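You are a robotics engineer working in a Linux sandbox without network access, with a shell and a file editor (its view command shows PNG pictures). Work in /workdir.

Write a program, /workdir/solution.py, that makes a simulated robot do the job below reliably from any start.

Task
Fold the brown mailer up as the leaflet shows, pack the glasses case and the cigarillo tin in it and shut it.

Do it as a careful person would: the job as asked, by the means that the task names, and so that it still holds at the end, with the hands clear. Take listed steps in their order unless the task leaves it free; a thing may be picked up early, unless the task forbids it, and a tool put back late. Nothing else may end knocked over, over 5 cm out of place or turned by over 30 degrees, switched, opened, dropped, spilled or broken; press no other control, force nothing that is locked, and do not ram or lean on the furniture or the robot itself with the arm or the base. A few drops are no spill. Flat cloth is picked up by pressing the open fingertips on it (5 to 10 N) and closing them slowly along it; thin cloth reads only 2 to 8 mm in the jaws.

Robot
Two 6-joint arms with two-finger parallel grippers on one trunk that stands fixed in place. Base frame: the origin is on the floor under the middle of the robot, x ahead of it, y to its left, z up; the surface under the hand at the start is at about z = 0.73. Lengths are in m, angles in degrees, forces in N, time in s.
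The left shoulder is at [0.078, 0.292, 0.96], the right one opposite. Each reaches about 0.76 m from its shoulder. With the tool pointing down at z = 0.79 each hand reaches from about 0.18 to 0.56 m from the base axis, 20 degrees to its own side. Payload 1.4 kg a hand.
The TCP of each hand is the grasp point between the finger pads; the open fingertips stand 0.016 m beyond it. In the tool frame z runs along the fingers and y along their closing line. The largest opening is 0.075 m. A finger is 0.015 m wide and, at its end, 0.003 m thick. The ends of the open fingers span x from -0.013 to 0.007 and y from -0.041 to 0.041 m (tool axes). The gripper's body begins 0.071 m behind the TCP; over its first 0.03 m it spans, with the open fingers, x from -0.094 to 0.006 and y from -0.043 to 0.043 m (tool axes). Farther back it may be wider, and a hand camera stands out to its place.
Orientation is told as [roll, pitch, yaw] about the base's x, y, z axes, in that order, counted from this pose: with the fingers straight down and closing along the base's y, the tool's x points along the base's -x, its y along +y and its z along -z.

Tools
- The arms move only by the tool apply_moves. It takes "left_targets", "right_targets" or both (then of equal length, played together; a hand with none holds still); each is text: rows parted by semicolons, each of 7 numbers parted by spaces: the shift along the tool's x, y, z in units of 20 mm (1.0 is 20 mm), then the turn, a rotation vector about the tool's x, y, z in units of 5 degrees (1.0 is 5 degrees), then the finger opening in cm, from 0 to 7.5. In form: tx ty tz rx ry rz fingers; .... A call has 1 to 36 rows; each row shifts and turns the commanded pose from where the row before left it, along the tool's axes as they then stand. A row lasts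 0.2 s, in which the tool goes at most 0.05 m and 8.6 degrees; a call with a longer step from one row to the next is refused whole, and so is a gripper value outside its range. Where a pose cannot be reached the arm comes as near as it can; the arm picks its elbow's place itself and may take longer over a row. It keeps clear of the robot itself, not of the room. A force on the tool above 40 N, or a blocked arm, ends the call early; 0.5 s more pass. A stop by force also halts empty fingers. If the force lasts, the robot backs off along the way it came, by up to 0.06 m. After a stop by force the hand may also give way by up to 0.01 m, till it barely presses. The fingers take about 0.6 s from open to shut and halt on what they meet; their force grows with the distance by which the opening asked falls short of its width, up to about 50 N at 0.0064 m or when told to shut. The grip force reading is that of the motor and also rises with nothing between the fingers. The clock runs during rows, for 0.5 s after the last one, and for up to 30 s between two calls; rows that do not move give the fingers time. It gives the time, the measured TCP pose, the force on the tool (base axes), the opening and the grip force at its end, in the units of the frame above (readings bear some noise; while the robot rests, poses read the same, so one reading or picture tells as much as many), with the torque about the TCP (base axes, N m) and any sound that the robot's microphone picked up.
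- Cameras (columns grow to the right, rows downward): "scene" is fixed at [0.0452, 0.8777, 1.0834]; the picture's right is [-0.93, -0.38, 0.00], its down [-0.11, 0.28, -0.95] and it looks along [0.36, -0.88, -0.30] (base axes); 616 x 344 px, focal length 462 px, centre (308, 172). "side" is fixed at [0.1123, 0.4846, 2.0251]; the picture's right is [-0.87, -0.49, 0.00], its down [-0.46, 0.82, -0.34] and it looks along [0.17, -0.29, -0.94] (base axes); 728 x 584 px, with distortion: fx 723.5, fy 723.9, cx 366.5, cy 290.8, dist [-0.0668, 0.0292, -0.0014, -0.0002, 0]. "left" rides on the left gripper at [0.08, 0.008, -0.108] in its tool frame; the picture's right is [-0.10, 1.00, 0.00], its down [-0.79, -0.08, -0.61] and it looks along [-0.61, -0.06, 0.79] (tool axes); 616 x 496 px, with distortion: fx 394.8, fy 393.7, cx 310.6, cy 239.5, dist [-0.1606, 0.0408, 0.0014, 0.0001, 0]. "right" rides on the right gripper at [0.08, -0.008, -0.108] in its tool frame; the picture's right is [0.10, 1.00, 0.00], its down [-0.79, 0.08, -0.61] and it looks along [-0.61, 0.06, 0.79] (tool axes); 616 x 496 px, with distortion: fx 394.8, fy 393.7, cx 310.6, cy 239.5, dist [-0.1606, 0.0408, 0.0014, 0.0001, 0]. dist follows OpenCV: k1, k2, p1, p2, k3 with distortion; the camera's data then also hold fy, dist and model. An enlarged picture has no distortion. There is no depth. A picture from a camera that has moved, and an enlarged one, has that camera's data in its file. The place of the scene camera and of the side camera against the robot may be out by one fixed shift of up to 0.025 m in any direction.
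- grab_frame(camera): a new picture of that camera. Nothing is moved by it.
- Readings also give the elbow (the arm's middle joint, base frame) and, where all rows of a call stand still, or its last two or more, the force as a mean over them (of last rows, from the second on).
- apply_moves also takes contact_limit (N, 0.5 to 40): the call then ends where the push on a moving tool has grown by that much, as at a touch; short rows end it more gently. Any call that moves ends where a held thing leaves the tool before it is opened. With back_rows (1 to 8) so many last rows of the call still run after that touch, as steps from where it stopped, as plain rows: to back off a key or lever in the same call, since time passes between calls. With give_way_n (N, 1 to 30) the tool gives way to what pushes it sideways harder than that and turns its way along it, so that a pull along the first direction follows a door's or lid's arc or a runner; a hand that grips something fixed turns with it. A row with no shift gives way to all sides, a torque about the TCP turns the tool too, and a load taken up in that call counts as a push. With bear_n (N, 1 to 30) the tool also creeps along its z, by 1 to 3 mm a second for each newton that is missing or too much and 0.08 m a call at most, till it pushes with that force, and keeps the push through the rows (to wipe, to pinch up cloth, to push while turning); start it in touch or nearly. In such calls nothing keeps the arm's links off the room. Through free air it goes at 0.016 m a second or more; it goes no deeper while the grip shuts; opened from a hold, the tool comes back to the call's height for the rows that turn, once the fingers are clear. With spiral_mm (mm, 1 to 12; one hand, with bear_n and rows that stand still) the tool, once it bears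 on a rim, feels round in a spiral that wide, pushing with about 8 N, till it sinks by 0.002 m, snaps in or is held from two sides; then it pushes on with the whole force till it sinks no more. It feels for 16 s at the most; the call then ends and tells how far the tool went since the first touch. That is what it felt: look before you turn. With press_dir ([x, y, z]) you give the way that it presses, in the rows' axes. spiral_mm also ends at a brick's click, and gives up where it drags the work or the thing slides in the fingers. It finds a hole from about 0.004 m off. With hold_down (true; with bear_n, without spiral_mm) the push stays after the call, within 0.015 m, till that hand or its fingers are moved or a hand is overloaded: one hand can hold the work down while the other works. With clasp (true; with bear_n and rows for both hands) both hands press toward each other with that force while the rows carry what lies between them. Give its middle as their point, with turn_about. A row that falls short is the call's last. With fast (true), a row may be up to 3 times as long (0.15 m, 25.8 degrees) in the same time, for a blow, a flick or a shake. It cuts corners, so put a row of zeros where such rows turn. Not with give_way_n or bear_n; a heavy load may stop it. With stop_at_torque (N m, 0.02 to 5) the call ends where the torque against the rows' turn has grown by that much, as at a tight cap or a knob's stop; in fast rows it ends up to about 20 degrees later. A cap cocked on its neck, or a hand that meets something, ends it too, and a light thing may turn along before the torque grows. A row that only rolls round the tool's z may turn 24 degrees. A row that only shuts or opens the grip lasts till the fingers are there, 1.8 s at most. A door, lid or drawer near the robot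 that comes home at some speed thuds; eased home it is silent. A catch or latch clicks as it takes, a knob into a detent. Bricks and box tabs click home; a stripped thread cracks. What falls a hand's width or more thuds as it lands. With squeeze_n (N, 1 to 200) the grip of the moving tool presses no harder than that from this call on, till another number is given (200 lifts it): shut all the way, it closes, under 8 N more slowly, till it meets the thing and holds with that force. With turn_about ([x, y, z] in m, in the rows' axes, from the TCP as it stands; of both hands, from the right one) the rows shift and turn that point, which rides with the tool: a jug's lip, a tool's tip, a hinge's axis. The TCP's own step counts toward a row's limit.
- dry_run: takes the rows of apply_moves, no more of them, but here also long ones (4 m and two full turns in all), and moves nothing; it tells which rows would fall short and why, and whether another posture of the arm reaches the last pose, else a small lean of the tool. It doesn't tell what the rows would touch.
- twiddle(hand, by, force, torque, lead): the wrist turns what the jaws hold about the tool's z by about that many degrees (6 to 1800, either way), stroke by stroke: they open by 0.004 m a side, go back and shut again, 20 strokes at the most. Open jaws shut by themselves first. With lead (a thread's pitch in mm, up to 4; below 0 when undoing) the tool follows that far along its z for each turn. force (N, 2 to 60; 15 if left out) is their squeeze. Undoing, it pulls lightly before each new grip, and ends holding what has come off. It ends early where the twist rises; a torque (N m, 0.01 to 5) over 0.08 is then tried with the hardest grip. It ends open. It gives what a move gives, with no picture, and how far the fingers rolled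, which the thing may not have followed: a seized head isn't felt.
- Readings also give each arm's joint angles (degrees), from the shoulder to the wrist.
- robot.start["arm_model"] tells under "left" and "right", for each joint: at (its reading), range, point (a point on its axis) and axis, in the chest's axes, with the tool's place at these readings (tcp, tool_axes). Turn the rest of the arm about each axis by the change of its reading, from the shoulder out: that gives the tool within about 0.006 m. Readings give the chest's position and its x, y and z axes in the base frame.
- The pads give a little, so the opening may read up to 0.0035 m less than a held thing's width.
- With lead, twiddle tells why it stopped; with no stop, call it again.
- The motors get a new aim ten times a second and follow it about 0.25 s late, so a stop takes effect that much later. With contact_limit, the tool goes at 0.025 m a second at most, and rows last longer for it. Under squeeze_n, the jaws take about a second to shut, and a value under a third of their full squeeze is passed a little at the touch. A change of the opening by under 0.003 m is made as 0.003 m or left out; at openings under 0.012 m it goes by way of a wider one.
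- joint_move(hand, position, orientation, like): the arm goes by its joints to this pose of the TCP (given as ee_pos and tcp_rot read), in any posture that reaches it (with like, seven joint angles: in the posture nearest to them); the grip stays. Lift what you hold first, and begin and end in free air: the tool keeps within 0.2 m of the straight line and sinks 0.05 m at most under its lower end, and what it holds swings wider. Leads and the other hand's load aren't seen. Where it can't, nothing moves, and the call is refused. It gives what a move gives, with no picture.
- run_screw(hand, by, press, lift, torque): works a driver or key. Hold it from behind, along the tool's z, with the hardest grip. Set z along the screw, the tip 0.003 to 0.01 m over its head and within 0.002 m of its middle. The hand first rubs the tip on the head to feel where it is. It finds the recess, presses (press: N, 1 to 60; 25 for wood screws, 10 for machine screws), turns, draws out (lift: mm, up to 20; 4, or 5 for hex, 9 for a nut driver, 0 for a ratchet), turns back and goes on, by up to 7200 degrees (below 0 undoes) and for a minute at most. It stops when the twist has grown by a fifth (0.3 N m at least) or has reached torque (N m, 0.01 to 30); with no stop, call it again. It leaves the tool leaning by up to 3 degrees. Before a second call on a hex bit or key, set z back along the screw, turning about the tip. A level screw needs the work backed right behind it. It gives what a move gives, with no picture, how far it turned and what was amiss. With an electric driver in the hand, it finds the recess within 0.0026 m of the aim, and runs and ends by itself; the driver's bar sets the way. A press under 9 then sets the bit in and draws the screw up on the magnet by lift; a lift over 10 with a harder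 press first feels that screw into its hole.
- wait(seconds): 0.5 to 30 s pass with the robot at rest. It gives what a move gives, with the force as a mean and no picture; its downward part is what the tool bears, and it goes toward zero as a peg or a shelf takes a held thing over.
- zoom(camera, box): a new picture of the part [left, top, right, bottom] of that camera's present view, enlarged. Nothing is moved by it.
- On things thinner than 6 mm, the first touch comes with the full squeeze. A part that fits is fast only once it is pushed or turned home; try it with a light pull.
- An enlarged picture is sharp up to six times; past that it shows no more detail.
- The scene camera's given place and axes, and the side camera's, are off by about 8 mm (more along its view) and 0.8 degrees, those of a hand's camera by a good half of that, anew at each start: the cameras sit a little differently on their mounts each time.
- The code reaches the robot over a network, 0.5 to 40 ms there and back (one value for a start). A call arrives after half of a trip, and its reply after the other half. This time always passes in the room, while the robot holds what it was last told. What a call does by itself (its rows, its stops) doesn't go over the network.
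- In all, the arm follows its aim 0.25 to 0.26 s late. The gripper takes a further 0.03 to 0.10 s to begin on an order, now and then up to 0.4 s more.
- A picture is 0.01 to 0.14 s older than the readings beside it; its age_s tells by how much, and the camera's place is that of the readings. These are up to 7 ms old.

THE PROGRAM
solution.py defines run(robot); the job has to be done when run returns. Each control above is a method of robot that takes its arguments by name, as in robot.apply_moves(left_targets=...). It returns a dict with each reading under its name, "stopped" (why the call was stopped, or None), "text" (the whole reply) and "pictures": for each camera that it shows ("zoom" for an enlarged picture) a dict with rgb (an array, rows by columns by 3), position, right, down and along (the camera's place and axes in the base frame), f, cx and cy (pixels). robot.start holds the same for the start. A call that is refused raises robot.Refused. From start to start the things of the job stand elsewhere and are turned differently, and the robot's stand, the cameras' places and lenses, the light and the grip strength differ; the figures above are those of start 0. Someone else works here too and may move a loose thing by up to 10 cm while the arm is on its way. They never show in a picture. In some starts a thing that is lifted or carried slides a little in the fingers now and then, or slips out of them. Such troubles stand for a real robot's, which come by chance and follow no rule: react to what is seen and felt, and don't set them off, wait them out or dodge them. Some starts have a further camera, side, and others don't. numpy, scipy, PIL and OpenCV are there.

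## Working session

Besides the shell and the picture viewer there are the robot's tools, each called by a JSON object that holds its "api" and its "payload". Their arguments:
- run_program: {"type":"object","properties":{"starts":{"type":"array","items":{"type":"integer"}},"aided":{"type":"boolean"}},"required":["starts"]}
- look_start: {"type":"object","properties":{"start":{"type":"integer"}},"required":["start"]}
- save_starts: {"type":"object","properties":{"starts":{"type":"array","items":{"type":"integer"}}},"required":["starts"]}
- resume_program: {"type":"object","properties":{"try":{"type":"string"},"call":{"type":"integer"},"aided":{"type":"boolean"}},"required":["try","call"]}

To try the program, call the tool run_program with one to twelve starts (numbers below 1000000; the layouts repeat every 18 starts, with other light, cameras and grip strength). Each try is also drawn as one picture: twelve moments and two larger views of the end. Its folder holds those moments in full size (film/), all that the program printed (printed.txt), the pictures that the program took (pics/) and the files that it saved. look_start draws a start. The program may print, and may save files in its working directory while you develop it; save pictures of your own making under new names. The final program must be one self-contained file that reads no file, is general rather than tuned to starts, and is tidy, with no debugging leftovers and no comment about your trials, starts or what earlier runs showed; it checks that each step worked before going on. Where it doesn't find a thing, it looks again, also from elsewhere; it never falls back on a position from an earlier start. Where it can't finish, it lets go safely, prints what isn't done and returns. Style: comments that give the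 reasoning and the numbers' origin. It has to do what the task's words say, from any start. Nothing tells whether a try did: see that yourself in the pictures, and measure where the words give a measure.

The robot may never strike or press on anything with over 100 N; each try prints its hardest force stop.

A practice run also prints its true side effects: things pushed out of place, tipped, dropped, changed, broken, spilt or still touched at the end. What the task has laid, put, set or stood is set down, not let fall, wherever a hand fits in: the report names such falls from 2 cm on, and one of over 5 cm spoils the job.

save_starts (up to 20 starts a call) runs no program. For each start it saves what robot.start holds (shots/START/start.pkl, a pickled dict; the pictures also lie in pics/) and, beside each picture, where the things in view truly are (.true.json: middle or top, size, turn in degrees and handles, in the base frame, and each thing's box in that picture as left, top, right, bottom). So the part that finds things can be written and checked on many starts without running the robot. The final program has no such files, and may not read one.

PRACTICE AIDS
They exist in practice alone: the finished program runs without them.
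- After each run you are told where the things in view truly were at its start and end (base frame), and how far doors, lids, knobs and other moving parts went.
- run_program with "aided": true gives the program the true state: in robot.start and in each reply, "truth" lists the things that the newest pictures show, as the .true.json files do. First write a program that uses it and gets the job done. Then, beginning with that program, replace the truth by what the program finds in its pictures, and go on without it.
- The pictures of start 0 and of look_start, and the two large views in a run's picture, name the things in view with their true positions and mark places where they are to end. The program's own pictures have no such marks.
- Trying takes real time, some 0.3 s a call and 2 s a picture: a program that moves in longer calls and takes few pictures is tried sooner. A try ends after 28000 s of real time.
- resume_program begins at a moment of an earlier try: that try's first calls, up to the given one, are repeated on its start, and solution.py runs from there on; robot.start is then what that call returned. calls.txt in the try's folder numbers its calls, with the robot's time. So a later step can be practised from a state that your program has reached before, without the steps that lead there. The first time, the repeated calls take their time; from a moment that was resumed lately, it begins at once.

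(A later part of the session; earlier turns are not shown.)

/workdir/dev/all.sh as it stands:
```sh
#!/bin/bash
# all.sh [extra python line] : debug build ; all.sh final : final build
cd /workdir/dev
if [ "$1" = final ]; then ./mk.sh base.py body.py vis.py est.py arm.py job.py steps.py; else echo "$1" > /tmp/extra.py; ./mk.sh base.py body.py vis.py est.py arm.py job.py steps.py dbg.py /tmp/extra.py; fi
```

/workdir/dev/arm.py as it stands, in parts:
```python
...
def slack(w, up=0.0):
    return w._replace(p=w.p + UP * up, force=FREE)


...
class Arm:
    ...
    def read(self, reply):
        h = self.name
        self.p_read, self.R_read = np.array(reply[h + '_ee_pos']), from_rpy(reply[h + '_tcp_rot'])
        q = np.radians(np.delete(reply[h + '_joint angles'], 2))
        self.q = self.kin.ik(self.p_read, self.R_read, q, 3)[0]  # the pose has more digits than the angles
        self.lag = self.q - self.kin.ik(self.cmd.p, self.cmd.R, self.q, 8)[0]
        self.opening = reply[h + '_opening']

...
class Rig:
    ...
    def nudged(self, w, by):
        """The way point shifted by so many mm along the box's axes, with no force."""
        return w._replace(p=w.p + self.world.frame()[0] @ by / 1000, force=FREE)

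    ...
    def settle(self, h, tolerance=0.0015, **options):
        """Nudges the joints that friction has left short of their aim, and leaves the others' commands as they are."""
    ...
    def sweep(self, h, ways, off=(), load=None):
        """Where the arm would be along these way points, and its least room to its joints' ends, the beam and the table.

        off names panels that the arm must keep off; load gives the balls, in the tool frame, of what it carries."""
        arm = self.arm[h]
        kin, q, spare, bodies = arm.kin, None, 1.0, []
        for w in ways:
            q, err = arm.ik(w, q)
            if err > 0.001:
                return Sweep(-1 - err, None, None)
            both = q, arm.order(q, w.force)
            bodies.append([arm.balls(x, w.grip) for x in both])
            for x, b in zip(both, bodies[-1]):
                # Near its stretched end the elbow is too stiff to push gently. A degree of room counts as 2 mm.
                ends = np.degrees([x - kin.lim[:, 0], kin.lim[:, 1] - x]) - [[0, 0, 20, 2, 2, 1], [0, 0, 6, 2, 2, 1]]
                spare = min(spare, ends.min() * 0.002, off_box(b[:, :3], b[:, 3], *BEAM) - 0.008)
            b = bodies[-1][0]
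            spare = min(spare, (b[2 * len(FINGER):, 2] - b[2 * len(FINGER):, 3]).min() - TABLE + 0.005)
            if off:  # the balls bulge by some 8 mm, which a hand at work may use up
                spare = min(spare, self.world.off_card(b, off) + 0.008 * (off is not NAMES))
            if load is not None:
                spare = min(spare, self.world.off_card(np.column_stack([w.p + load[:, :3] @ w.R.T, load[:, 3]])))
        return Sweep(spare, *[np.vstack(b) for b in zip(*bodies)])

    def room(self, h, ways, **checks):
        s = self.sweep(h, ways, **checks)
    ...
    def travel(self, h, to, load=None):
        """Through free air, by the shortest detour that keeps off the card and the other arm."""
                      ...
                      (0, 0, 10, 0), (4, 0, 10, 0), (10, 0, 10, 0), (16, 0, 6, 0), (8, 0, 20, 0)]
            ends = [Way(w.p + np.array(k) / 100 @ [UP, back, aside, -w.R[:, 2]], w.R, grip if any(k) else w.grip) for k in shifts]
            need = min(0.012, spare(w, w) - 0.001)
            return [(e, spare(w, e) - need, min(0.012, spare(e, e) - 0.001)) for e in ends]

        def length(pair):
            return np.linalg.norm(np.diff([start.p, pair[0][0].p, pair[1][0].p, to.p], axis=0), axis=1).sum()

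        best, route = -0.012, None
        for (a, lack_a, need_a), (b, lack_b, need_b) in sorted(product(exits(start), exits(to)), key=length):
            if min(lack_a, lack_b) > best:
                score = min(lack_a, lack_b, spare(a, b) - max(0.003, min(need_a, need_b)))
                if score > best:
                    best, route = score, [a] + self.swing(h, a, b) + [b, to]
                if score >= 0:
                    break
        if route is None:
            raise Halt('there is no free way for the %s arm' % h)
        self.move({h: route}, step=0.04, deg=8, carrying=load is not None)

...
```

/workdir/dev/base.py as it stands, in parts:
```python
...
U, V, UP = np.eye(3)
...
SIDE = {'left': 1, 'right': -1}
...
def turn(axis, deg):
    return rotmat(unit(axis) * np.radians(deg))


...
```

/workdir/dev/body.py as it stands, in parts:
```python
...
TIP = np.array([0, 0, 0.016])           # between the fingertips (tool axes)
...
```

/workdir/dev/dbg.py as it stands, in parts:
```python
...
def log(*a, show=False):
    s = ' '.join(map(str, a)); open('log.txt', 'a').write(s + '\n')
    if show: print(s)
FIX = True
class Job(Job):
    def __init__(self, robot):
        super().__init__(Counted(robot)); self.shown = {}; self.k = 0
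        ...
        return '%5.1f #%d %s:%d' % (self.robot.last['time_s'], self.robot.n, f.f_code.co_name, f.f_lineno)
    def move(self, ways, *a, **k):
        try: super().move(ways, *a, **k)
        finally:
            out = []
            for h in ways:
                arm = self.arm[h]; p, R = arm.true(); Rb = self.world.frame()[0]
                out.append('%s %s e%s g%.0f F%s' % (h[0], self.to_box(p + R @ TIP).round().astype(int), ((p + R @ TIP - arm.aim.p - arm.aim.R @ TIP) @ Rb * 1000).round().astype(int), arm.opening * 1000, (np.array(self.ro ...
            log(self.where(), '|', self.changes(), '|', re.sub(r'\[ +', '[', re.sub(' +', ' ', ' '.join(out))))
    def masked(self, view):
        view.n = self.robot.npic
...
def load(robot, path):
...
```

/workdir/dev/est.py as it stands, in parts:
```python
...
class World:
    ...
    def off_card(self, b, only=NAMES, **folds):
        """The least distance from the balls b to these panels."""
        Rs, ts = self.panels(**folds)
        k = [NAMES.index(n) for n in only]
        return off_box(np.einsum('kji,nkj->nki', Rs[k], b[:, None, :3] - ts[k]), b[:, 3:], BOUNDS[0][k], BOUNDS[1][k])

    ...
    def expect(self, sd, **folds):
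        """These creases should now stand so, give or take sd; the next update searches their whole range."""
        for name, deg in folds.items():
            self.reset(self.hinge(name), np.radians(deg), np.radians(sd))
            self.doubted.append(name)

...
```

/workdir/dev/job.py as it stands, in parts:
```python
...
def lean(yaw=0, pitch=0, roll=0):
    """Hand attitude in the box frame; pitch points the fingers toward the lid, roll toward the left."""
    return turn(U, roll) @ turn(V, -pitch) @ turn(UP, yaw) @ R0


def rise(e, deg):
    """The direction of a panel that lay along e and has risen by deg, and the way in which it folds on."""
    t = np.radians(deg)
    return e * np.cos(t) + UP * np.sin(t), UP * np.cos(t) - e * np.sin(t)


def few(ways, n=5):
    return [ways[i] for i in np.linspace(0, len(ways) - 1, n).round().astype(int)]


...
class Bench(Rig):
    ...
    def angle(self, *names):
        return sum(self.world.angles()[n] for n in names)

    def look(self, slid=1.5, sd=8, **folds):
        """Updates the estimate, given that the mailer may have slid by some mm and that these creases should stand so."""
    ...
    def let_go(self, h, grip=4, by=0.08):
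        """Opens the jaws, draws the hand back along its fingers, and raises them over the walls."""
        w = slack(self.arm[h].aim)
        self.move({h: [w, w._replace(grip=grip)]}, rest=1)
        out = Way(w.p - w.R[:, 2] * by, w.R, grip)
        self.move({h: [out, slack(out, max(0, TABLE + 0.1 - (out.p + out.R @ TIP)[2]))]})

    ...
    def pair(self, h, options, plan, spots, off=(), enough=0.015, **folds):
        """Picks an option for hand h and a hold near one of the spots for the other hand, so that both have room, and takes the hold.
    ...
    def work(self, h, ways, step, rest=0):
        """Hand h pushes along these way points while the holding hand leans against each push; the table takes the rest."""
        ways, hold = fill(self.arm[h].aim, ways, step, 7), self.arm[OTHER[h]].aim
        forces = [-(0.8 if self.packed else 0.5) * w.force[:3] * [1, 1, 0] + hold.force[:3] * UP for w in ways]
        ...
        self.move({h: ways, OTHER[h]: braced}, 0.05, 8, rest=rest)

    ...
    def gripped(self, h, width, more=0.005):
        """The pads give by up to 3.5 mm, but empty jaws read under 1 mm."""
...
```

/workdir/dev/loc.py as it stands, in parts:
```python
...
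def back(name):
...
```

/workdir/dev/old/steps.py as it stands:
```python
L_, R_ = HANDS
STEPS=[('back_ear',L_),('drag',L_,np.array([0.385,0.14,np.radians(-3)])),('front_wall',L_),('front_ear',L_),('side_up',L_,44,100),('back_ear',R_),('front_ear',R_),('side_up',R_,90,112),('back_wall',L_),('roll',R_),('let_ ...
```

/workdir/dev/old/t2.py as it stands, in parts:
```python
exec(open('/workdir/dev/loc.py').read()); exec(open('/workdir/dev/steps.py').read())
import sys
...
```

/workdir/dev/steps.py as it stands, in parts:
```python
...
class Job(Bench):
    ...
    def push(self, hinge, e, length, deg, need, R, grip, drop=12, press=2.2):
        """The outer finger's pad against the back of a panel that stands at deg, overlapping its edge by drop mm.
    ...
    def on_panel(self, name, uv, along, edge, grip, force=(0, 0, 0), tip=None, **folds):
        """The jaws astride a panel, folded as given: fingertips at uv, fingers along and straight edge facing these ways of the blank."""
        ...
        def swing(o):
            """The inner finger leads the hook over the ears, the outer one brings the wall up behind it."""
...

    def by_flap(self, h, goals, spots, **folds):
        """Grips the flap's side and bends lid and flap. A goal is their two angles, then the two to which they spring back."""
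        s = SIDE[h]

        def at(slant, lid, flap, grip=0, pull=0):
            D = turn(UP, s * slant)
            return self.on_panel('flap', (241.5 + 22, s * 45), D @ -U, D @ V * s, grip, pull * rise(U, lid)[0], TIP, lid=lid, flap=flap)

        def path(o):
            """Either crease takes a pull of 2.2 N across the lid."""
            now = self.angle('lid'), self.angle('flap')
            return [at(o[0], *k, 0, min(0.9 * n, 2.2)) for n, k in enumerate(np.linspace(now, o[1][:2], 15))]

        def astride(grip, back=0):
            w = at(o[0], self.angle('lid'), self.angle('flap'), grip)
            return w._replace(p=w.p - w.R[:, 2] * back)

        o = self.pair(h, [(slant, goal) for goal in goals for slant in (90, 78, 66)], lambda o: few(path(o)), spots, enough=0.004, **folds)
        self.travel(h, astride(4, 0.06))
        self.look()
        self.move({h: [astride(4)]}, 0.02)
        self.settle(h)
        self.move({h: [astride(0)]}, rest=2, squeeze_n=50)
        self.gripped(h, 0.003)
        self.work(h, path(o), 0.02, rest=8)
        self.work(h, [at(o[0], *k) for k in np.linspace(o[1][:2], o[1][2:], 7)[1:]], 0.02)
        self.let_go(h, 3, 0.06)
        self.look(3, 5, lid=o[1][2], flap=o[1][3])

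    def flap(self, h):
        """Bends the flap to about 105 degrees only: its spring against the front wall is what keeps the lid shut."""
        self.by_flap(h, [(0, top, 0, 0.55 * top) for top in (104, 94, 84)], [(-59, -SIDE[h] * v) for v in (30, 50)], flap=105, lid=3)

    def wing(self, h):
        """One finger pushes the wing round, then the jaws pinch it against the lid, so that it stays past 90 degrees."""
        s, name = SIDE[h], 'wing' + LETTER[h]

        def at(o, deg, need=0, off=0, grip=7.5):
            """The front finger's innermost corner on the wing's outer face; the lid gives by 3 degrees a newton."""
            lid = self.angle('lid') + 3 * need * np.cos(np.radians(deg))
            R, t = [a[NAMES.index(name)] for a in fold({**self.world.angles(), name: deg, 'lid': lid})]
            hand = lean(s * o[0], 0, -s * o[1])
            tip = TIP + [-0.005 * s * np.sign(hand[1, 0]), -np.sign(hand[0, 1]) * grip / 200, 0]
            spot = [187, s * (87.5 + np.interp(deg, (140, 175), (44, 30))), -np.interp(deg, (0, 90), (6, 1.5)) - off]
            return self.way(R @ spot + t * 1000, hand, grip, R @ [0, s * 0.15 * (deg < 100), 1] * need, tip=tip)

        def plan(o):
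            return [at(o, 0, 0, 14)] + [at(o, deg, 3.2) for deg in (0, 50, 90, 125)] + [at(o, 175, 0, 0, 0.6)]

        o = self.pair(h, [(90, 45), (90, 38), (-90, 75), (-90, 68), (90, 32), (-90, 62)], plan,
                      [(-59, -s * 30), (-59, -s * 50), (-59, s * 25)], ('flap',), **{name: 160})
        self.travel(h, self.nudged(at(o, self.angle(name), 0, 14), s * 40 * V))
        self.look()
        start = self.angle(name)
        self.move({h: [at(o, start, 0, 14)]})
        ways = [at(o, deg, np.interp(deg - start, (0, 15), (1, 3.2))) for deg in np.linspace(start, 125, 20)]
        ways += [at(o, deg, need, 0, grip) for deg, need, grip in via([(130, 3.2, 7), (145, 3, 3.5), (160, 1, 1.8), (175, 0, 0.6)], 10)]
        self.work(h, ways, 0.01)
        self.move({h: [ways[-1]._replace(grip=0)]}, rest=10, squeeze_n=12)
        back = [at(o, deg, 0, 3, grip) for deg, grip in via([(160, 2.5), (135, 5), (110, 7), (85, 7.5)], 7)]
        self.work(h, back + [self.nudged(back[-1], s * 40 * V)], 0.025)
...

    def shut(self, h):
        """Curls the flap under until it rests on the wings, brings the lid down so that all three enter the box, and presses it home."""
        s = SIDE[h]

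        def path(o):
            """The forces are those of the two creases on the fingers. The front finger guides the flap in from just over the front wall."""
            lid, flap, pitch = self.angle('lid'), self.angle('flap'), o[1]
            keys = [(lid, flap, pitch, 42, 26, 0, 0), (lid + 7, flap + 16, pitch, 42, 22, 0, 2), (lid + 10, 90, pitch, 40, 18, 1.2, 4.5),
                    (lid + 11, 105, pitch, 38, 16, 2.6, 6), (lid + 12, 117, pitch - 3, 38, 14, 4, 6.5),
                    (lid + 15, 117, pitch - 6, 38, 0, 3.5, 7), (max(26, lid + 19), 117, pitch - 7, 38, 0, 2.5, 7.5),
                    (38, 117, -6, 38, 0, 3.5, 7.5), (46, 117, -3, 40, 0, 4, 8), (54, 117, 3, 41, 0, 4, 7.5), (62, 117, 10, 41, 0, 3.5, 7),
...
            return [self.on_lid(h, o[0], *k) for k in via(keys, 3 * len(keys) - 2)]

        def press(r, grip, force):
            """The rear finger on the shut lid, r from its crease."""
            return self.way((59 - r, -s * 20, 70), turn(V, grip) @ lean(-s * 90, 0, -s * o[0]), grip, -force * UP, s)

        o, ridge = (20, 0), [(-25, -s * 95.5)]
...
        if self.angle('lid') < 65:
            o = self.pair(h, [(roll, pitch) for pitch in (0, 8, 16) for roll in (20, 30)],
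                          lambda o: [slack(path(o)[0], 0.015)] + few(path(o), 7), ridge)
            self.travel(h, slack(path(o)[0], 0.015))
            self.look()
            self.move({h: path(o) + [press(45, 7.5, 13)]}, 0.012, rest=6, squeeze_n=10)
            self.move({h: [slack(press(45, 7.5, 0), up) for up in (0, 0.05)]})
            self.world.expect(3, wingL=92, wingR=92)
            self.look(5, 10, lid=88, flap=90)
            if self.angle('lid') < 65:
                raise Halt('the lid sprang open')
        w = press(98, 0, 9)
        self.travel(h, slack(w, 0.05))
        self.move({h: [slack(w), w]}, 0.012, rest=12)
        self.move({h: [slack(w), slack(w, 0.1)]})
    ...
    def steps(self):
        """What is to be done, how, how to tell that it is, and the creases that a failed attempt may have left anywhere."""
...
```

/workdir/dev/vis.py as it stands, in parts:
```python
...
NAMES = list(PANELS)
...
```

```bash
cd /workdir/dev; python3 - <<'E'
s=open('/workdir/dev/steps.py').read()
a=s.index("    def by_flap(self, h"); b=s.index("    def wing(self, h):")
s=s[:a]+'''    def flap(self, h):
        """Bends the flap to about 105 degrees only: its spring against the front wall is what keeps the lid shut."""
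        s = SIDE[h]

        def at(o, deg, grip=0, pull=0, lid=0):
            D = turn(UP, s * o[0])
            return self.on_panel('flap', (241.5 + 22, s * 45), D @ -U, D @ V * s, grip, pull * U, TIP, lid=lid, flap=deg)

        def path(o):
            start = self.angle('flap')
            return [at(o, deg, 0, np.interp(deg - start, (0, 15), (0, 2.2))) for deg in np.linspace(start, o[1], 15)]

        def astride(grip, back=0):
            w = at(o, self.angle('flap'), grip, 0, self.angle('lid'))
            return w._replace(p=w.p - w.R[:, 2] * back)

        o = self.pair(h, [(slant, top) for top in (104, 94, 84) for slant in (90, 78, 66)], lambda o: few(path(o)),
                      [(-59, -s * 30), (-59, -s * 50)], enough=0.004, flap=105, lid=3)
        self.travel(h, astride(4, 0.06))
        self.look()
        self.move({h: [astride(4)]}, 0.02)
        self.settle(h)
        self.move({h: [astride(0)]}, rest=2, squeeze_n=50)
        self.gripped(h, 0.003)
        self.work(h, path(o), 0.02, rest=8)
        self.work(h, [at(o, deg) for deg in np.linspace(o[1], 0.56 * o[1], 7)[1:]], 0.02)
        self.let_go(h, 3, 0.06)
        self.world.expect(3, lid=0)
        self.look(3, flap=0.55 * o[1])

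'''+s[b:]
s=s.replace('''        if 15 < self.angle('lid') < 65:  # a lid that has been down yields too easily for its flap to be curled: bend it back first
            self.by_flap(h, [(-22, self.angle('flap'), 4, self.angle('flap'))], ridge)
''','''        if 15 < self.angle('lid') < 65:
            self.reopen(h, ridge)
''')
s=s.replace('''    def shut(self, h):''','''    def reopen(self, h, spots):
        """A lid that has been down yields too easily for its flap to be curled: shut fingers under the flap's end bend it back."""
        def path(o):
            end = rise(U, self.angle('lid') + 90)[0] * 114.5 + rise(U, self.angle('lid', 'flap') + 90)[0] * 61
            start, R = np.degrees(np.arctan2(end[2], -end[0])), turn(V, -o[0]) @ lean(-SIDE[h] * 90, 0, -SIDE[h] * o[1])
            return [self.push(np.array([56, 0, 68]), -U, np.linalg.norm(end), deg, 1.5, R, 0, 18, 0.5)
                    for deg in np.linspace(start, start + self.angle('lid') + 32, 20)]

        o = self.pair(h, list(product((40, 30), (15, 30))), lambda o: few(path(o)), spots)
        self.travel(h, self.nudged(path(o)[0], [-25, 0, -5]))
        ways = path(o)
        self.move({h: ways}, 0.015, rest=10)
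        self.move({h: [self.nudged(ways[-1], [-130, 0, -20])]})
        self.look(5, 10, lid=4, flap=self.angle('flap'))

    def shut(self, h):''')
open('/workdir/dev/steps.py','w').write(s)
E
PRE=1 SHOW=0 FR=-10,110,10 python3 t7.py 0 6 2>&1 | tail
```

```text
3 there is no room for both arms
0 mu0.56 25:116/1 45:115/1 54:116/2 60:116/2 66:98/2 peak 117 end lid 77 flap 98 yaw -5
1 mu0.50 25:114/1 45:117/2 54:116/4 60:116/4 66:101/5 peak 117 end lid 93 flap 87 yaw -6
2 mu0.45 25:116/-3 45:115/-4 54:116/-2 60:114/0 66:99/-0 peak 117 end lid 61 flap 103 yaw -8
3 mu0.42 25:46/-7 45:46/-7 54:46/-7 60:46/-7 66:46/-7 peak 57 end lid -7 flap 54 yaw -6
4 mu0.59 25:110/2 45:115/3 54:115/4 60:117/5 66:96/5 peak 117 end lid 92 flap 87 yaw -6
5 mu0.56 25:115/1 45:114/2 54:116/3 60:113/2 66:110/3 peak 117 end lid 9 flap 102 yaw -14
```

```bash
cd /workdir/dev; ./all.sh "RESUME='/workdir/runs/049_start16/s16.pkl'"; python3 -c "import ast;ast.parse(open('/workdir/solution.py').read())"
```

```text
(no output)
```

{"api": "resume_program", "payload": {"try": "049_start16", "call": 487, "aided": true}}

```text
start 16: the program ran to its end; ended at 865 s after 74 calls; force stops 2, the hardest at 40 N; side effects: none; picture: runs/051_start16/film.png
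truly, at the start (base frame, m): brown mailer middle [0.479, 0.155, 0.731], turned -79.0 degrees; glasses case middle [0.584, -0.177, 0.748], turned 116.0 degrees; brown mailer inside top [0.483, 0.156, 0.733], turned -79.0 degrees; cigarillo tin middle [0.505, -0.216, 0.747], turned 116.0 degrees; brown mailer left inner wall middle [0.439, 0.358, 0.731], turned to 0.0 degrees (shut 90.0, open 0.0); brown mailer left wall top middle [0.446, 0.322, 0.731], turned to 0.0 degrees (shut 90.0, open 0.0); brown mailer left front ear middle [0.366, 0.256, 0.731], turned to -0.0 degrees (shut 90.0, open 0.0); brown mailer left outer wall middle [0.453, 0.285, 0.731], turned to -0.0 degrees (shut 90.0, open 0.0); brown mailer left back ear middle [0.546, 0.292, 0.731], turned to 0.0 degrees (shut 90.0, open 0.0); grey parts board middle [0.545, -0.197, 0.734], turned 116.0 degrees; brown mailer left lid wing middle [0.639, 0.301, 0.731], turned to 0.0 degrees (shut 90.0, open 0.0)
truly, at the end (base frame, m): brown mailer middle [0.39, 0.173, 0.731], turned -92.0 degrees; glasses case middle [0.398, 0.168, 0.743], turned -91.0 degrees; brown mailer inside top [0.394, 0.173, 0.733], turned -92.0 degrees; cigarillo tin middle [0.421, 0.167, 0.763], turned -92.0 degrees; brown mailer left wall top middle [0.393, 0.268, 0.8], turned to 89.7 degrees (shut 90.0, open 0.0); brown mailer left front ear middle [0.36, 0.269, 0.764], turned to 89.5 degrees (shut 90.0, open 0.0); brown mailer left outer wall middle [0.393, 0.271, 0.766], turned to 89.6 degrees (shut 90.0, open 0.0); brown mailer left inner wall middle [0.393, 0.264, 0.766], turned to 89.7 degrees (shut 90.0, open 0.0); brown mailer left lid wing middle [0.394, 0.256, 0.772], turned to 97.8 degrees (shut 90.0, open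 0.0); brown mailer left back ear middle [0.425, 0.267, 0.764], turned to 89.5 degrees (shut 90.0, open 0.0); brown mailer lid middle [0.391, 0.173, 0.797], turned to 91.5 degrees (shut 90.0, open 0.0); brown mailer front wall middle [0.331, 0.174, 0.765], turned to 89.4 degrees (shut 90.0, open 0.0); brown mailer tuck flap middle [0.334, 0.174, 0.764], turned to 88.1 degrees (shut 90.0, open 0.0); grey parts board middle [0.545, -0.196, 0.734], turned 116.0 degrees; brown mailer back wall middle [0.449, 0.171, 0.766], turned to 90.8 degrees (shut 90.0, open 0.0); brown mailer right wall top middle [0.387, 0.078, 0.8], turned to 81.8 degrees (shut 90.0, open 0.0)
truly, parts that move: brown mailer left inner wall turns from 90 (shut) to 0 (open) degrees: 0 at the start, 0 to 109.6 on the way, 89.7 at the end; brown mailer left wall top turns from 90 (shut) to 0 (open) degrees: 0 at the start, 0 to 97.3 on the way, 89.7 at the end; brown mailer left front ear turns from 90 (shut) to 0 (open) degrees: -0 at the start, -38.7 to 153 on the way, 89.5 at the end; brown mailer left outer wall turns from 90 (shut) to 0 (open) degrees: -0 at the start, -0 to 90.9 on the way, 89.6 at the end; brown mailer left back ear turns from 90 (shut) to 0 (open) degrees: 0 at the start, 0 to 155.2 on the way, 89.5 at the end; brown mailer left lid wing turns from 90 (shut) to 0 (open) degrees: 0 at the start, 0 to 172 on the way, 97.8 at the end; brown mailer right front ear turns from 90 (shut) to 0 (open) degrees: -0 at the start, -44.9 to 152.8 on the way, 89.5 at the end; brown mailer right inner wall turns from 90 (shut) to 0 (open) degrees: 0 at the start, 0 to 109.4 on the way, 97.5 at the end
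773.8 #509 TROUBLE the lid sprang open
844.5 #548 TROUBLE stopped in row 8 (left hand): the force on the tool passed its limit at 40 N (the readings
END 865 s
```

```bash
cd /workdir/runs; cat > /workdir/dev/lg.sh <<'E'
#!/bin/bash
# lg.sh RUNDIR [from-step] [to-step]
f=$(ls -d /workdir/runs/$1 | head -1)/log.txt
grep -v " travel:\| lift_off:\| hold:[0-9]* |\| let_go:" $f | sed -n "/^-- ${2:-[0-9]*} /,/^-- ${3:-99} /p" | sed 's/ t0//g; s/ case [-0-9 ]*//; s/ tin [-0-9 ]*//' | cut -c1-${W:-170}
E
chmod +x /workdir/dev/lg.sh; /workdir/dev/lg.sh 051_start16
```

```text
-- 16 shut the lid #487
   hold right [-25. -95.  71.] [50.  0.  0.]
746.7 #493 hold:1174 0.5s LOOK m0.87 box [-0.6  1.4 -0.1] topL+6 fearL-5 bearL-8 fearR-3 topR+8 bearR+3 
   option (20, 0)
760.2 #503 shut:1709 0.4s LOOK m0.82 box [-1.3  1.9  0.2] topL+6 fearL-5 bearL-8 fearR-3 topR+8 bearR+3 
771.6 #505 shut:1710 | lid=34 flap=92 box 383 165 -2 t28t28 t28 | l [52 -21 97] e[75 3 21] g75 F[4 1 16]
773.8 #506 shut:1711 | back=91 lid=11 flap=58 box 357 168 -2tin 388 163 763 -2 | l [-7 -22 125] e[16 2 -2] g75 F[0 0 -1]
773.8 #509 shut:1713 13.1s LOOK m0.76 box [ 0.7  1.2 -0.2] topL+7 fearL-5 bearL-8 wingL-114 fearR-3 topR+8 back-6 lid+42 bearR+3 flap-89 wingR-118 FIXED
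773.8 #509 TROUBLE the lid sprang open
792.4 #516 recover:1765 4.0s LOOK m0.90 box [ 0.   1.6 -0.1] topL+7 fearL-5 bearL-8 fearR-3 topR+10 lid+4 bearR+3 flap-5 FIXED
   best (0, 90)
807.4 #521 drag:1251 0.4s LOOK m0.91 box [-0.3 -0.   0.4] topL+7 fearL-5 bearL-9 fearR-3 lid+3 bearR+3 flap-8 
809.1 #522 drag:1252 | back=90 lid=16tin 383 166 763 -4 | l [-63 30 44] e[-4 0 -2] g39 F[-1 -1 0]
810.5 #523 drag:1253 || l [-60 30 43] e[-1 0 -3] g3 F[-1 -1 4]
812.0 #524 slide:1231 |  box 377 170 -2tin 409 164 763 -2 | l [-33 27 43] e[-11 1 -3] g3 F[-4 -1 3]
817.6 #533 drag:1257 0.4s LOOK m0.93 box [-0.9 -0.2  0.3] topL+8 fearL-5 bearL-9 fearR-3 lid+3 bearR+3 flap-7 FIXED
   hold right [-25. -95.  71.] [50.  0.  0.]
821.5 #537 hold:1174 0.5s LOOK m0.86 box [-0.6 -0.1 -0.1] topL+8 fearL-5 fearR-5 lid+3 bearR+4 flap-7 
   option (20, 0)
834.3 #546 shut:1709 0.5s LOOK m0.87 box [-0.1 -0.2 -0.4] topL+8 fearL-6 fearR-5 bearR+4 flap-6 wingR+3 
   STOP stopped in row 8 (left hand): the force on the tool passed its limit at 40 N (the readings are from after the stop); the commanded pose is now the mea
844.5 #548 shut:1710 | back=91 lid=92 flap=88 box 390 173 -2 | l [-21 -23 72] e[0 0 0] g75 F[1 -1 3]
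844.5 #548 TROUBLE stopped in row 8 (left hand): the force on the tool passed its limit at 40 N (the readings
849.5 #555 recover:1765 4.1s LOOK m0.89 box [-0.7 -0.3  0.7] topL+9 fearL-6 fearR-5 lid-3 bearR+4 flap+24 wingR+3 FIXED
END 865 s
```

```bash
cd /workdir/runs/051_start16; grep " hold:" log.txt | cut -c1-150; ls pics | grep png | tail -32 | head -8; python3 - <<'E'
import cv2,glob,numpy as np
f=sorted(glob.glob('pics/*.png')); print(len(f))
sel=[x for x in f if '000' not in x]
g=[cv2.resize(cv2.imread(x),(420,330)) for x in sel[3:6]]
cv2.imwrite('/workdir/pics/a.png',np.hstack(g)); print(sel[3:6])
E
```

```text
746.7 #493 hold:1174 0.5s LOOK m0.87 box [-0.6  1.4 -0.1] topL+6 fearL-5 bearL-8 fearR-3 topR+8 bearR+3 
748.2 #494 hold:1180 |  | r [-30 -99 72] e[-5 -4 -4] g0 F[1 0 1]
752.8 #499 hold:1182 |  | r [-25 -95 72] e[0 0 1] g0 F[-2 -1 17]
821.5 #537 hold:1174 0.5s LOOK m0.86 box [-0.6 -0.1 -0.1] topL+8 fearL-5 fearR-5 lid+3 bearR+4 flap-7 
823.0 #538 hold:1180 |  | r [-30 -97 72] e[-5 -1 -4] g0 F[-1 0 1]
827.1 #542 hold:1182 |  | r [-24 -95 72] e[1 0 1] g0 F[-2 -1 15]
535_zoom.png
539_left.png
540_right.png
541_zoom.png
549_left.png
550_right.png
551_zoom.png
555_left.png
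28
['pics/541_zoom.png', 'pics/549_left.png', 'pics/550_right.png']
```

View /workdir/pics/a.png

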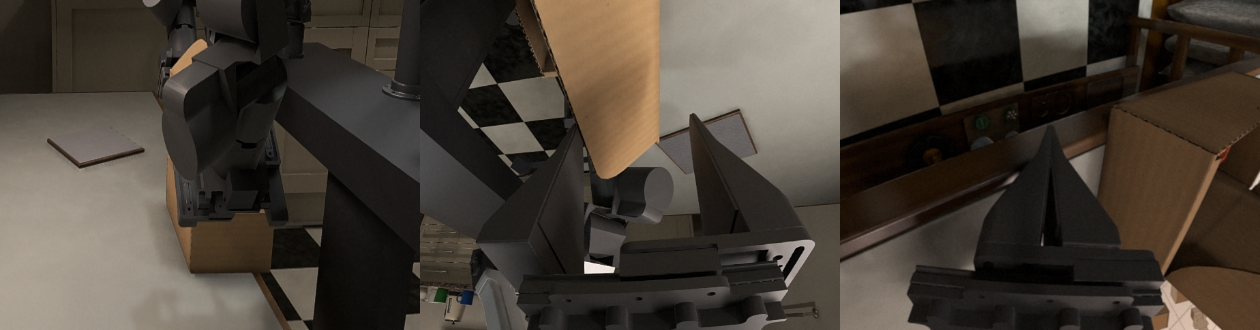

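```bash
cd /workdir/dev; python3 - <<'E'
s=open('dbg.py').read()
s=s.replace('''    def move(self, ways, *a, **k):
        try: super().move(ways, *a, **k)
''','''    def move(self, ways, *a, **k):
        f = sys._getframe(1)
        while f.f_code.co_name in ('work', 'push_over'): f = f.f_back
        n, c = max(map(len, ways.values())), SPLIT.get(f.f_code.co_name)
        if c and n > 8:
            for i in range(0, n, c): self.move({h: w[i:i + c] or w[-1:] for h, w in ways.items()}, *a, **{**k, 'rest': k.get('rest', 0) * (i + c >= n)})
            return
        try: super().move(ways, *a, **k)
''').replace("FIX = True\n","FIX = True\nSPLIT = {}\n")
open('dbg.py','w').write(s)
E
./all.sh "RESUME='/workdir/runs/049_start16/s16.pkl'; SPLIT={'shut':3}
def run(robot):
    job=load(robot,RESUME)
    try: job.shut('left')
    except Halt as e: log(e)
"
```

```text
(no output)
```

{"api": "resume_program", "payload": {"try": "049_start16", "call": 487, "aided": true}}

```text
start 16: the program ran to its end; ended at 760 s after 16 calls; force stops 0; side effects: parcel flap is still touched; picture: runs/052_start16/film.png
truly, at the start (base frame, m): brown mailer middle [0.479, 0.155, 0.731], turned -79.0 degrees; glasses case middle [0.584, -0.177, 0.748], turned 116.0 degrees; brown mailer inside top [0.483, 0.156, 0.733], turned -79.0 degrees; cigarillo tin middle [0.505, -0.216, 0.747], turned 116.0 degrees; brown mailer left inner wall middle [0.439, 0.358, 0.731], turned to 0.0 degrees (shut 90.0, open 0.0); brown mailer left wall top middle [0.446, 0.322, 0.731], turned to 0.0 degrees (shut 90.0, open 0.0); brown mailer left front ear middle [0.366, 0.256, 0.731], turned to -0.0 degrees (shut 90.0, open 0.0); brown mailer left outer wall middle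 [0.453, 0.285, 0.731], turned to -0.0 degrees (shut 90.0, open 0.0); brown mailer left back ear middle [0.546, 0.292, 0.731], turned to 0.0 degrees (shut 90.0, open 0.0); grey parts board middle [0.545, -0.197, 0.734], turned 116.0 degrees; brown mailer left lid wing middle [0.639, 0.301, 0.731], turned to 0.0 degrees (shut 90.0, open 0.0)
truly, at the end (base frame, m): brown mailer middle [0.434, 0.148, 0.733], turned -124.0 degrees; glasses case middle [0.423, 0.13, 0.745], turned -125.0 degrees; brown mailer inside top [0.437, 0.145, 0.734], turned -124.0 degrees; cigarillo tin middle [0.412, 0.119, 0.764], turned -125.0 degrees; brown mailer tuck flap middle [0.471, 0.122, 0.932], turned to 58.5 degrees (shut 90.0, open 0.0); brown mailer right outer wall middle [0.378, 0.066, 0.767], turned to 89.6 degrees (shut 90.0, open 0.0); brown mailer right front ear middle [0.353, 0.087, 0.766], turned to 89.5 degrees (shut 90.0, open 0.0); brown mailer right inner wall middle [0.382, 0.072, 0.768], turned to 97.3 degrees (shut 90.0, open 0.0); brown mailer right back ear middle [0.408, 0.05, 0.765], turned to 89.5 degrees (shut 90.0, open 0.0); brown mailer right wall top middle [0.381, 0.068, 0.801], turned to 82.1 degrees (shut 90.0, open 0.0); brown mailer lid middle [0.488, 0.11, 0.857], turned to -2.8 degrees (shut 90.0, open 0.0); brown mailer right lid wing middle [0.42, 0.056, 0.859], turned to 99.3 degrees (shut 90.0, open 0.0); brown mailer left lid wing middle [0.515, 0.194, 0.859], turned to 97.4 degrees (shut 90.0, open 0.0); brown mailer front wall middle [0.385, 0.181, 0.767], turned to 90.0 degrees (shut 90.0, open 0.0); brown mailer back wall middle [0.483, 0.114, 0.766], turned to 89.2 degrees (shut 90.0, open 0.0); brown mailer left wall top middle [0.488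, 0.226, 0.801], turned to 90.0 degrees (shut 90.0, open 0.0)
truly, parts that move: brown mailer left inner wall turns from 90 (shut) to 0 (open) degrees: 0 at the start, 0 to 89.4 on the way, 89.4 at the end; brown mailer left wall top turns from 90 (shut) to 0 (open) degrees: 0 at the start, 0 to 90 on the way, 90 at the end; brown mailer left front ear turns from 90 (shut) to 0 (open) degrees: -0 at the start, -0 to -0 on the way, -0 at the end; brown mailer left outer wall turns from 90 (shut) to 0 (open) degrees: -0 at the start, -0 to 89.6 on the way, 89.6 at the end; brown mailer left back ear turns from 90 (shut) to 0 (open) degrees: 0 at the start, 0 to 89.5 on the way, 89.5 at the end; brown mailer left lid wing turns from 90 (shut) to 0 (open) degrees: 0 at the start, 0 to 98 on the way, 97.4 at the end; brown mailer front wall turns from 90 (shut) to 0 (open) degrees: 90 at the start, 90 to 90 on the way, 90 at the end; brown mailer right inner wall turns from 90 (shut) to 0 (open) degrees: 98 at the start, 97.3 to 98 on the way, 97.3 at the end
```

```bash
cd /workdir/runs; grep " move:\| shut:" 052_start16/log.txt | sed 's/ case [-0-9 ]*t[0-9]*//; s/ tin [-0-9 ]*t[0-9]*//' | cut -c1-130
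```

```text
760.1 #503 shut:1709 0.8s LOOK m0.21 box [-60.6  21.3  32.9] topL+6 fearL-5 bearL-8 fearR-3 topR+8 lid+3 bearR+3 flap-9 FIXED
```

```bash
cd /workdir/runs; cat 052_start16/log.txt | sed 's/ case [-0-9 ]*t[0-9]*//; s/ tin [-0-9 ]*t[0-9]*//' | cut -c1-170; grep " travel:" 051_start16/log.txt | head -3 | cut -c1-150
```

```text
   hold right [-25. -95.  71.] [50.  0.  0.]
740.8 #488 let_go:1141 | lid=-1 box 374 168 -1 t0  | r [-60 -28 42] e[-2 -2 -6] g30 F[0 0 1]
742.1 #489 let_go:1143 |  | r [-56 -48 99] e[1 -1 -1] g30 F[-1 0 0]
746.6 #490 travel:969 |  | r [-25 -99 99] e[0 -3 -2] g0 F[0 0 2]
746.6 #493 hold:1174 0.4s LOOK m0.86 box [-0.6  1.3 -0.1] topL+6 fearL-5 bearL-8 fearR-3 topR+8 bearR+3 
748.0 #494 hold:1180 |  | r [-30 -99 72] e[-5 -4 -4] g0 F[0 0 2]
752.8 #499 hold:1182 |  | r [-27 -97 70] e[-2 -2 -1] g0 F[-1 -2 16]
   option (20, 0)
760.1 #500 travel:969 | innerR=97 lid=-2 flap=60 box 434 148 -34 t1  | l [54 -22 222] e[-8 1 -7] g60 F[-4 1 -1]
760.1 #503 shut:1709 0.8s LOOK m0.21 box [-60.6  21.3  32.9] topL+6 fearL-5 bearL-8 fearR-3 topR+8 lid+3 bearR+3 flap-9 FIXED
the mailer is not where it was
746.7 #490 travel:969 |  | r [-24 -98 99] e[1 -3 -2] g0 F[1 0 2]
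760.2 #500 travel:969 | lid=-3 flap=49 box 376 166 -2 t0 case 375 161 743 -2 t0  tin 371 160 763 -1 t0 | l [54 -23 222] e[-7 1 -8] g60 F[-4 0 -1]
799.5 #517 travel:969 |  | r [-39 -422 222] e[-3 1 -2] g75 F[0 0 -3]
```

```bash
cd /workdir/dev; python3 - <<'E'
s=open('arm.py').read()
s=s.replace('''            if off:  # the balls bulge by some 8 mm, which a hand at work may use up
                spare = min(spare, self.world.off_card(b, off) + 0.008 * (off is not NAMES))
            if load is not None:
                spare = min(spare, self.world.off_card(np.column_stack([w.p + load[:, :3] @ w.R.T, load[:, 3]])))
''','''            if load is not None:
                b = np.vstack([b, np.column_stack([w.p + load[:, :3] @ w.R.T, load[:, 3]])])
            if off:  # a hand at work may use up the 8 mm by which the balls bulge; one that travels strays by 12 mm
                spare = min(spare, self.world.off_card(b, off) + (-0.012 if off is NAMES else 0.008))
''')
s=s.replace("best, route = score, [a] + self.swing(h, a, b) + [b, to]","best, route = score, [a, a] + self.swing(h, a, b) + [b, b, to]  # the arm lags, and would cut the corners")
s=s.replace("best, route = -0.012, None","best, route = -0.02, None")
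open('arm.py','w').write(s)
s=open('steps.py').read()
s=s.replace("slack(path(o)[0], 0.015)","slack(path(o)[0], 0.025)")
open('steps.py','w').write(s)
E
./all.sh "RESUME='/workdir/runs/049_start16/s16.pkl'; SPLIT={'shut':3}
def run(robot):
    job=load(robot,RESUME)
    try: job.shut('left')
    except Halt as e: log(e)
"
```

```text
(no output)
```

{"api": "resume_program", "payload": {"try": "049_start16", "call": 487, "aided": true}}

```text
start 16: the program ran to its end; ended at 799 s after 40 calls; force stops 0; side effects: parcel right side is still touched; parcel right roll is still touched; picture: runs/053_start16/film.png
truly, at the start (base frame, m): brown mailer middle [0.479, 0.155, 0.731], turned -79.0 degrees; glasses case middle [0.584, -0.177, 0.748], turned 116.0 degrees; brown mailer inside top [0.483, 0.156, 0.733], turned -79.0 degrees; cigarillo tin middle [0.505, -0.216, 0.747], turned 116.0 degrees; brown mailer left inner wall middle [0.439, 0.358, 0.731], turned to 0.0 degrees (shut 90.0, open 0.0); brown mailer left wall top middle [0.446, 0.322, 0.731], turned to 0.0 degrees (shut 90.0, open 0.0); brown mailer left front ear middle [0.366, 0.256, 0.731], turned to -0.0 degrees (shut 90.0, open 0.0); brown mailer left outer wall middle [0.453, 0.285, 0.731], turned to -0.0 degrees (shut 90.0, open 0.0); brown mailer left back ear middle [0.546, 0.292, 0.731], turned to 0.0 degrees (shut 90.0, open 0.0); grey parts board middle [0.545, -0.197, 0.734], turned 116.0 degrees; brown mailer left lid wing middle [0.639, 0.301, 0.731], turned to 0.0 degrees (shut 90.0, open 0.0)
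truly, at the end (base frame, m): brown mailer middle [0.374, 0.169, 0.731], turned -91.0 degrees; brown mailer right wall top middle [0.372, 0.074, 0.8], turned to 81.4 degrees (shut 90.0, open 0.0); brown mailer right front ear middle [0.339, 0.074, 0.764], turned to 90.0 degrees (shut 90.0, open 0.0); brown mailer right outer wall middle [0.372, 0.071, 0.766], turned to 90.4 degrees (shut 90.0, open 0.0); brown mailer right inner wall middle [0.372, 0.078, 0.767], turned to 97.9 degrees (shut 90.0, open 0.0); brown mailer right lid wing middle [0.374, 0.086, 0.772], turned to 99.8 degrees (shut 90.0, open 0.0); brown mailer lid middle [0.375, 0.169, 0.797], turned to 91.5 degrees (shut 90.0, open 0.0); brown mailer tuck flap middle [0.318, 0.17, 0.764], turned to 88.1 degrees (shut 90.0, open 0.0); brown mailer front wall middle [0.315, 0.17, 0.765], turned to 89.6 degrees (shut 90.0, open 0.0); brown mailer back wall middle [0.433, 0.167, 0.766], turned to 90.8 degrees (shut 90.0, open 0.0); brown mailer left wall top middle [0.376, 0.264, 0.8], turned to 89.9 degrees (shut 90.0, open 0.0); brown mailer left lid wing middle [0.377, 0.252, 0.772], turned to 97.8 degrees (shut 90.0, open 0.0); brown mailer left inner wall middle [0.376, 0.26, 0.766], turned to 89.5 degrees (shut 90.0, open 0.0); brown mailer left outer wall middle [0.376, 0.267, 0.766], turned to 89.6 degrees (shut 90.0, open 0.0); grey parts board middle [0.545, -0.196, 0.734], turned 116.0 degrees
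truly, parts that move: brown mailer left inner wall turns from 90 (shut) to 0 (open) degrees: 0 at the start, 0 to 89.5 on the way, 89.5 at the end; brown mailer left wall top turns from 90 (shut) to 0 (open) degrees: 0 at the start, 0 to 90 on the way, 89.9 at the end; brown mailer left front ear turns from 90 (shut) to 0 (open) degrees: -0 at the start, -0 to -0 on the way, -0 at the end; brown mailer left outer wall turns from 90 (shut) to 0 (open) degrees: -0 at the start, -0 to 89.6 on the way, 89.6 at the end; brown mailer left back ear turns from 90 (shut) to 0 (open) degrees: 0 at the start, 0 to 89.5 on the way, 89.5 at the end; brown mailer left lid wing turns from 90 (shut) to 0 (open) degrees: 0 at the start, 0 to 98 on the way, 97.8 at the end; brown mailer front wall turns from 90 (shut) to 0 (open) degrees: 90 at the start, 89.4 to 90 on the way, 89.6 at the end; brown mailer right inner wall turns from 90 (shut) to 0 (open) degrees: 98 at the start, 97.9 to 98 on the way, 97.9 at the end
```

```bash
cd /workdir/runs; grep " move:\| shut:\|travel\|hold:" 053_start16/log.txt | sed 's/ case [-0-9 ]*t[0-9]*//; s/ tin [-0-9 ]*t[0-9]*//' | cut -c1-130
```

```text
747.4 #490 travel:969 |  | r [-35 -100 95] e[-10 -4 -6] g0 F[-2 -2 0]
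747.4 #493 hold:1174 0.4s LOOK m0.87 box [-0.9  0.9 -0.1] topL+6 fearL-5 bearL-8 fearR-5 topR+7 bearR+3 
748.8 #494 hold:1180 |  | r [-31 -98 71] e[-6 -3 -5] g0 F[0 -1 2]
753.7 #499 hold:1182 |  | r [-28 -96 70] e[-3 0 -1] g0 F[-1 -2 17]
761.5 #500 travel:969 |  | l [57 -25 236] e[-4 -2 -4] g60 F[-4 -1 -1]
761.5 #503 shut:1709 0.5s LOOK m0.90 box [-0.2  1.4 -0.1] topL+7 fearL-5 bearL-8 fearR-6 topR+7 bearR+3 
763.6 #504 move:1857 | back=90 lid=5 flap=64 | l [41 -24 201] e[-4 -1 -4] g60 F[3 0 3]
764.8 #505 move:1857 | lid=9 flap=87 | l [29 -24 180] e[-4 -1 -5] g60 F[3 0 2]
765.9 #506 move:1857 | flap=106 | l [31 -24 169] e[-1 -1 -3] g57 F[-1 -1 4]
767.0 #507 move:1857 | flap=115 | l [32 -23 162] e[0 0 -1] g54 F[-5 1 8]
768.2 #508 move:1857 | lid=13 | l [25 -23 159] e[0 0 2] g44 F[-6 0 8]
769.3 #509 move:1857 | lid=19 | l [13 -24 152] e[1 0 4] g42 F[0 1 9]
770.4 #510 move:1857 | lid=25 | l [4 -24 142] e[3 -1 9] g46 F[-2 1 11]
771.5 #511 move:1857 | lid=32 | l [-3 -24 127] e[2 0 9] g55 F[-3 2 13]
772.7 #512 move:1857 | back=89 lid=43 | l [-8 -24 113] e[1 0 7] g60 F[-4 2 11]
773.8 #513 move:1857 | back=87 lid=53 | l [-11 -24 103] e[1 0 8] g60 F[-6 2 12]
775.1 #514 move:1857 | lid=72 flap=113 | l [-16 -23 85] e[-2 0 -2] g63 F[-4 1 10]
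776.8 #515 move:1857 | lid=73 flap=115 | l [-15 -23 85] e[5 0 1] g61 F[-6 -1 10]
778.0 #516 move:1857 | back=85 lid=71 | l [-10 -23 91] e[15 0 9] g61 F[-7 2 16]
780.3 #517 move:1857 | back=91 lid=92 flap=88 box 374 169 -1 t0 | l [-22 -22 76] e[1 1 -1] g75 F[-2 0 15]
782.5 #518 shut:1711 |  | l [-20 -24 126] e[3 0 -1] g75 F[-1 1 -2]
782.5 #521 shut:1713 7.7s LOOK m0.90 box [-0.2  0.7 -0.1] topL+7 fearL-5 bearL-8 wingL-6 fearR-7 topR+7 bearR+4 flap+32 wingR-8 FI
792.2 #522 travel:969 |  | l [-42 -24 122] e[-3 -1 0] g60 F[3 0 1]
797.0 #523 shut:1718 |  | l [-43 -22 71] e[-4 1 -1] g31 F[-1 1 14]
799.1 #524 shut:1719 |  | l [-34 -26 171] e[5 -2 -1] g16 F[0 0 -1]
799.1 #527 shut:1720 1.4s LOOK m0.91 box [-0.1  0.9  0. ] topL+8 fearL-5 bearL-8 wingL-5 fearR-7 topR+7 lid-3 bearR+4 wingR-8 
```

```bash
cd /workdir/dev; python3 - <<'E'
s=open('arm.py').read()
s=s.replace("        self.move({h: route}, step=0.04, deg=8, carrying=load is not None)","        # Under a low squeeze limit the jaws close at only 1 cm a second, so an empty hand gets the full one back.\n        self.move({h: route}, 0.04, 8, **({'squeeze_n': 50} if load is None else {'carrying': True}))")
open('arm.py','w').write(s)
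s=open('steps.py').read()
s=s.replace("(70, 117, 10, 33, 0, 3, 7.5), (78, 108, 2, 14, 0, 2, 9), (85, 98, -3, 1, 2, 1, 11)]","(70, 117, 10, 33, 6, 3, 7.5), (78, 108, 2, 14, 12, 2, 8), (85, 98, -3, 1, 16, 1, 9)]")
s=s.replace("            self.move({h: path(o) + [press(45, 7.5, 13)]}, 0.012, rest=6, squeeze_n=10)\n","""            ways = path(o)
            self.move({h: ways[:13]}, 0.01, rest=1)
            self.move({h: ways[13:16]}, 0.01, rest=4, squeeze_n=14)  # the jaws must hold the corner before the lid goes on
            self.move({h: ways[16:] + [press(45, 7.5, 11)]}, 0.01, rest=6)
""")
open('steps.py','w').write(s)
E
cd ../runs; sed -n '/#363/,/#400/p' 049_start16/log.txt | sed 's/ t0//g; s/ case [-0-9 ]*//; s/ tin [-0-9 ]*//' | tail -14 | cut -c1-150
```

```text
852.1 #534 let_go:1140 | lid=54 | l [-48 -1 165] e[1 0 -1] g75 F[0 -1 -1]
852.1 #537 recover:1748 3.5s LOOK m0.96 box [-0.5  0.3  0.4] topL+8 fearL-9 outerL+3 fearR-7 topR+8 outerR+3 lid+3 bearR+5 flap-5 
857.2 #538 travel:969 |  | r [-109 -423 225] e[-3 -3 1] g75 F[1 0 0]
   best (0, 90)
863.9 #539 travel:969 | lid=79 flap=53 box 418 170 -3tin 404 170 763 -2 | l [-75 32 87] e[-16 2 -4] g41 F[-1 -1 2]
863.9 #542 drag:1243 0.8s LOOK m0.79 box [-1.2  1.4  0.5] topL+8 fearL-9 outerL+3 fearR-7 topR+8 outerR+3 lid-24 bearR+5 flap-8 FIXED
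866.1 #543 drag:1244 | lid=84 flap=69 box 428 168 -4tin 412 169 763 -3 | l [-89 28 46] e[-30 -2 0] g41 F[-2 -1 4]
867.4 #544 drag:1245 | lid=78 flap=72 box 433 168 -4tin 416 169 763 -3 | l [-70 30 42] e[-11 0 -4] g0 F[-2 0 2]
Not done: shut the lid (the left hand has missed its grip).
868.7 #545 let_go:1138 | lid=77 flap=84 box 437 167 -5tin 419 169 763 -4 | l [-71 31 41] e[-12 1 -5] g30 F[-1 -1 1]
869.9 #546 let_go:1140 | lid=58 flap=76 box 448 166 -7tin 426 169 763 -5 | l [-62 31 97] e[-3 1 -3] g30 F[0 0 -1]
873.8 #547 travel:969 | lid=54 flap=62 box 458 167 -10tin 434 171 763 -7 | l [-132 247 221] e[-3 2 -3] g75 F[0 0 -2]
875.4 #548 travel:969 |  | r [-103 -428 225] e[-3 -3 1] g75 F[1 0 0]
END 875 s
```

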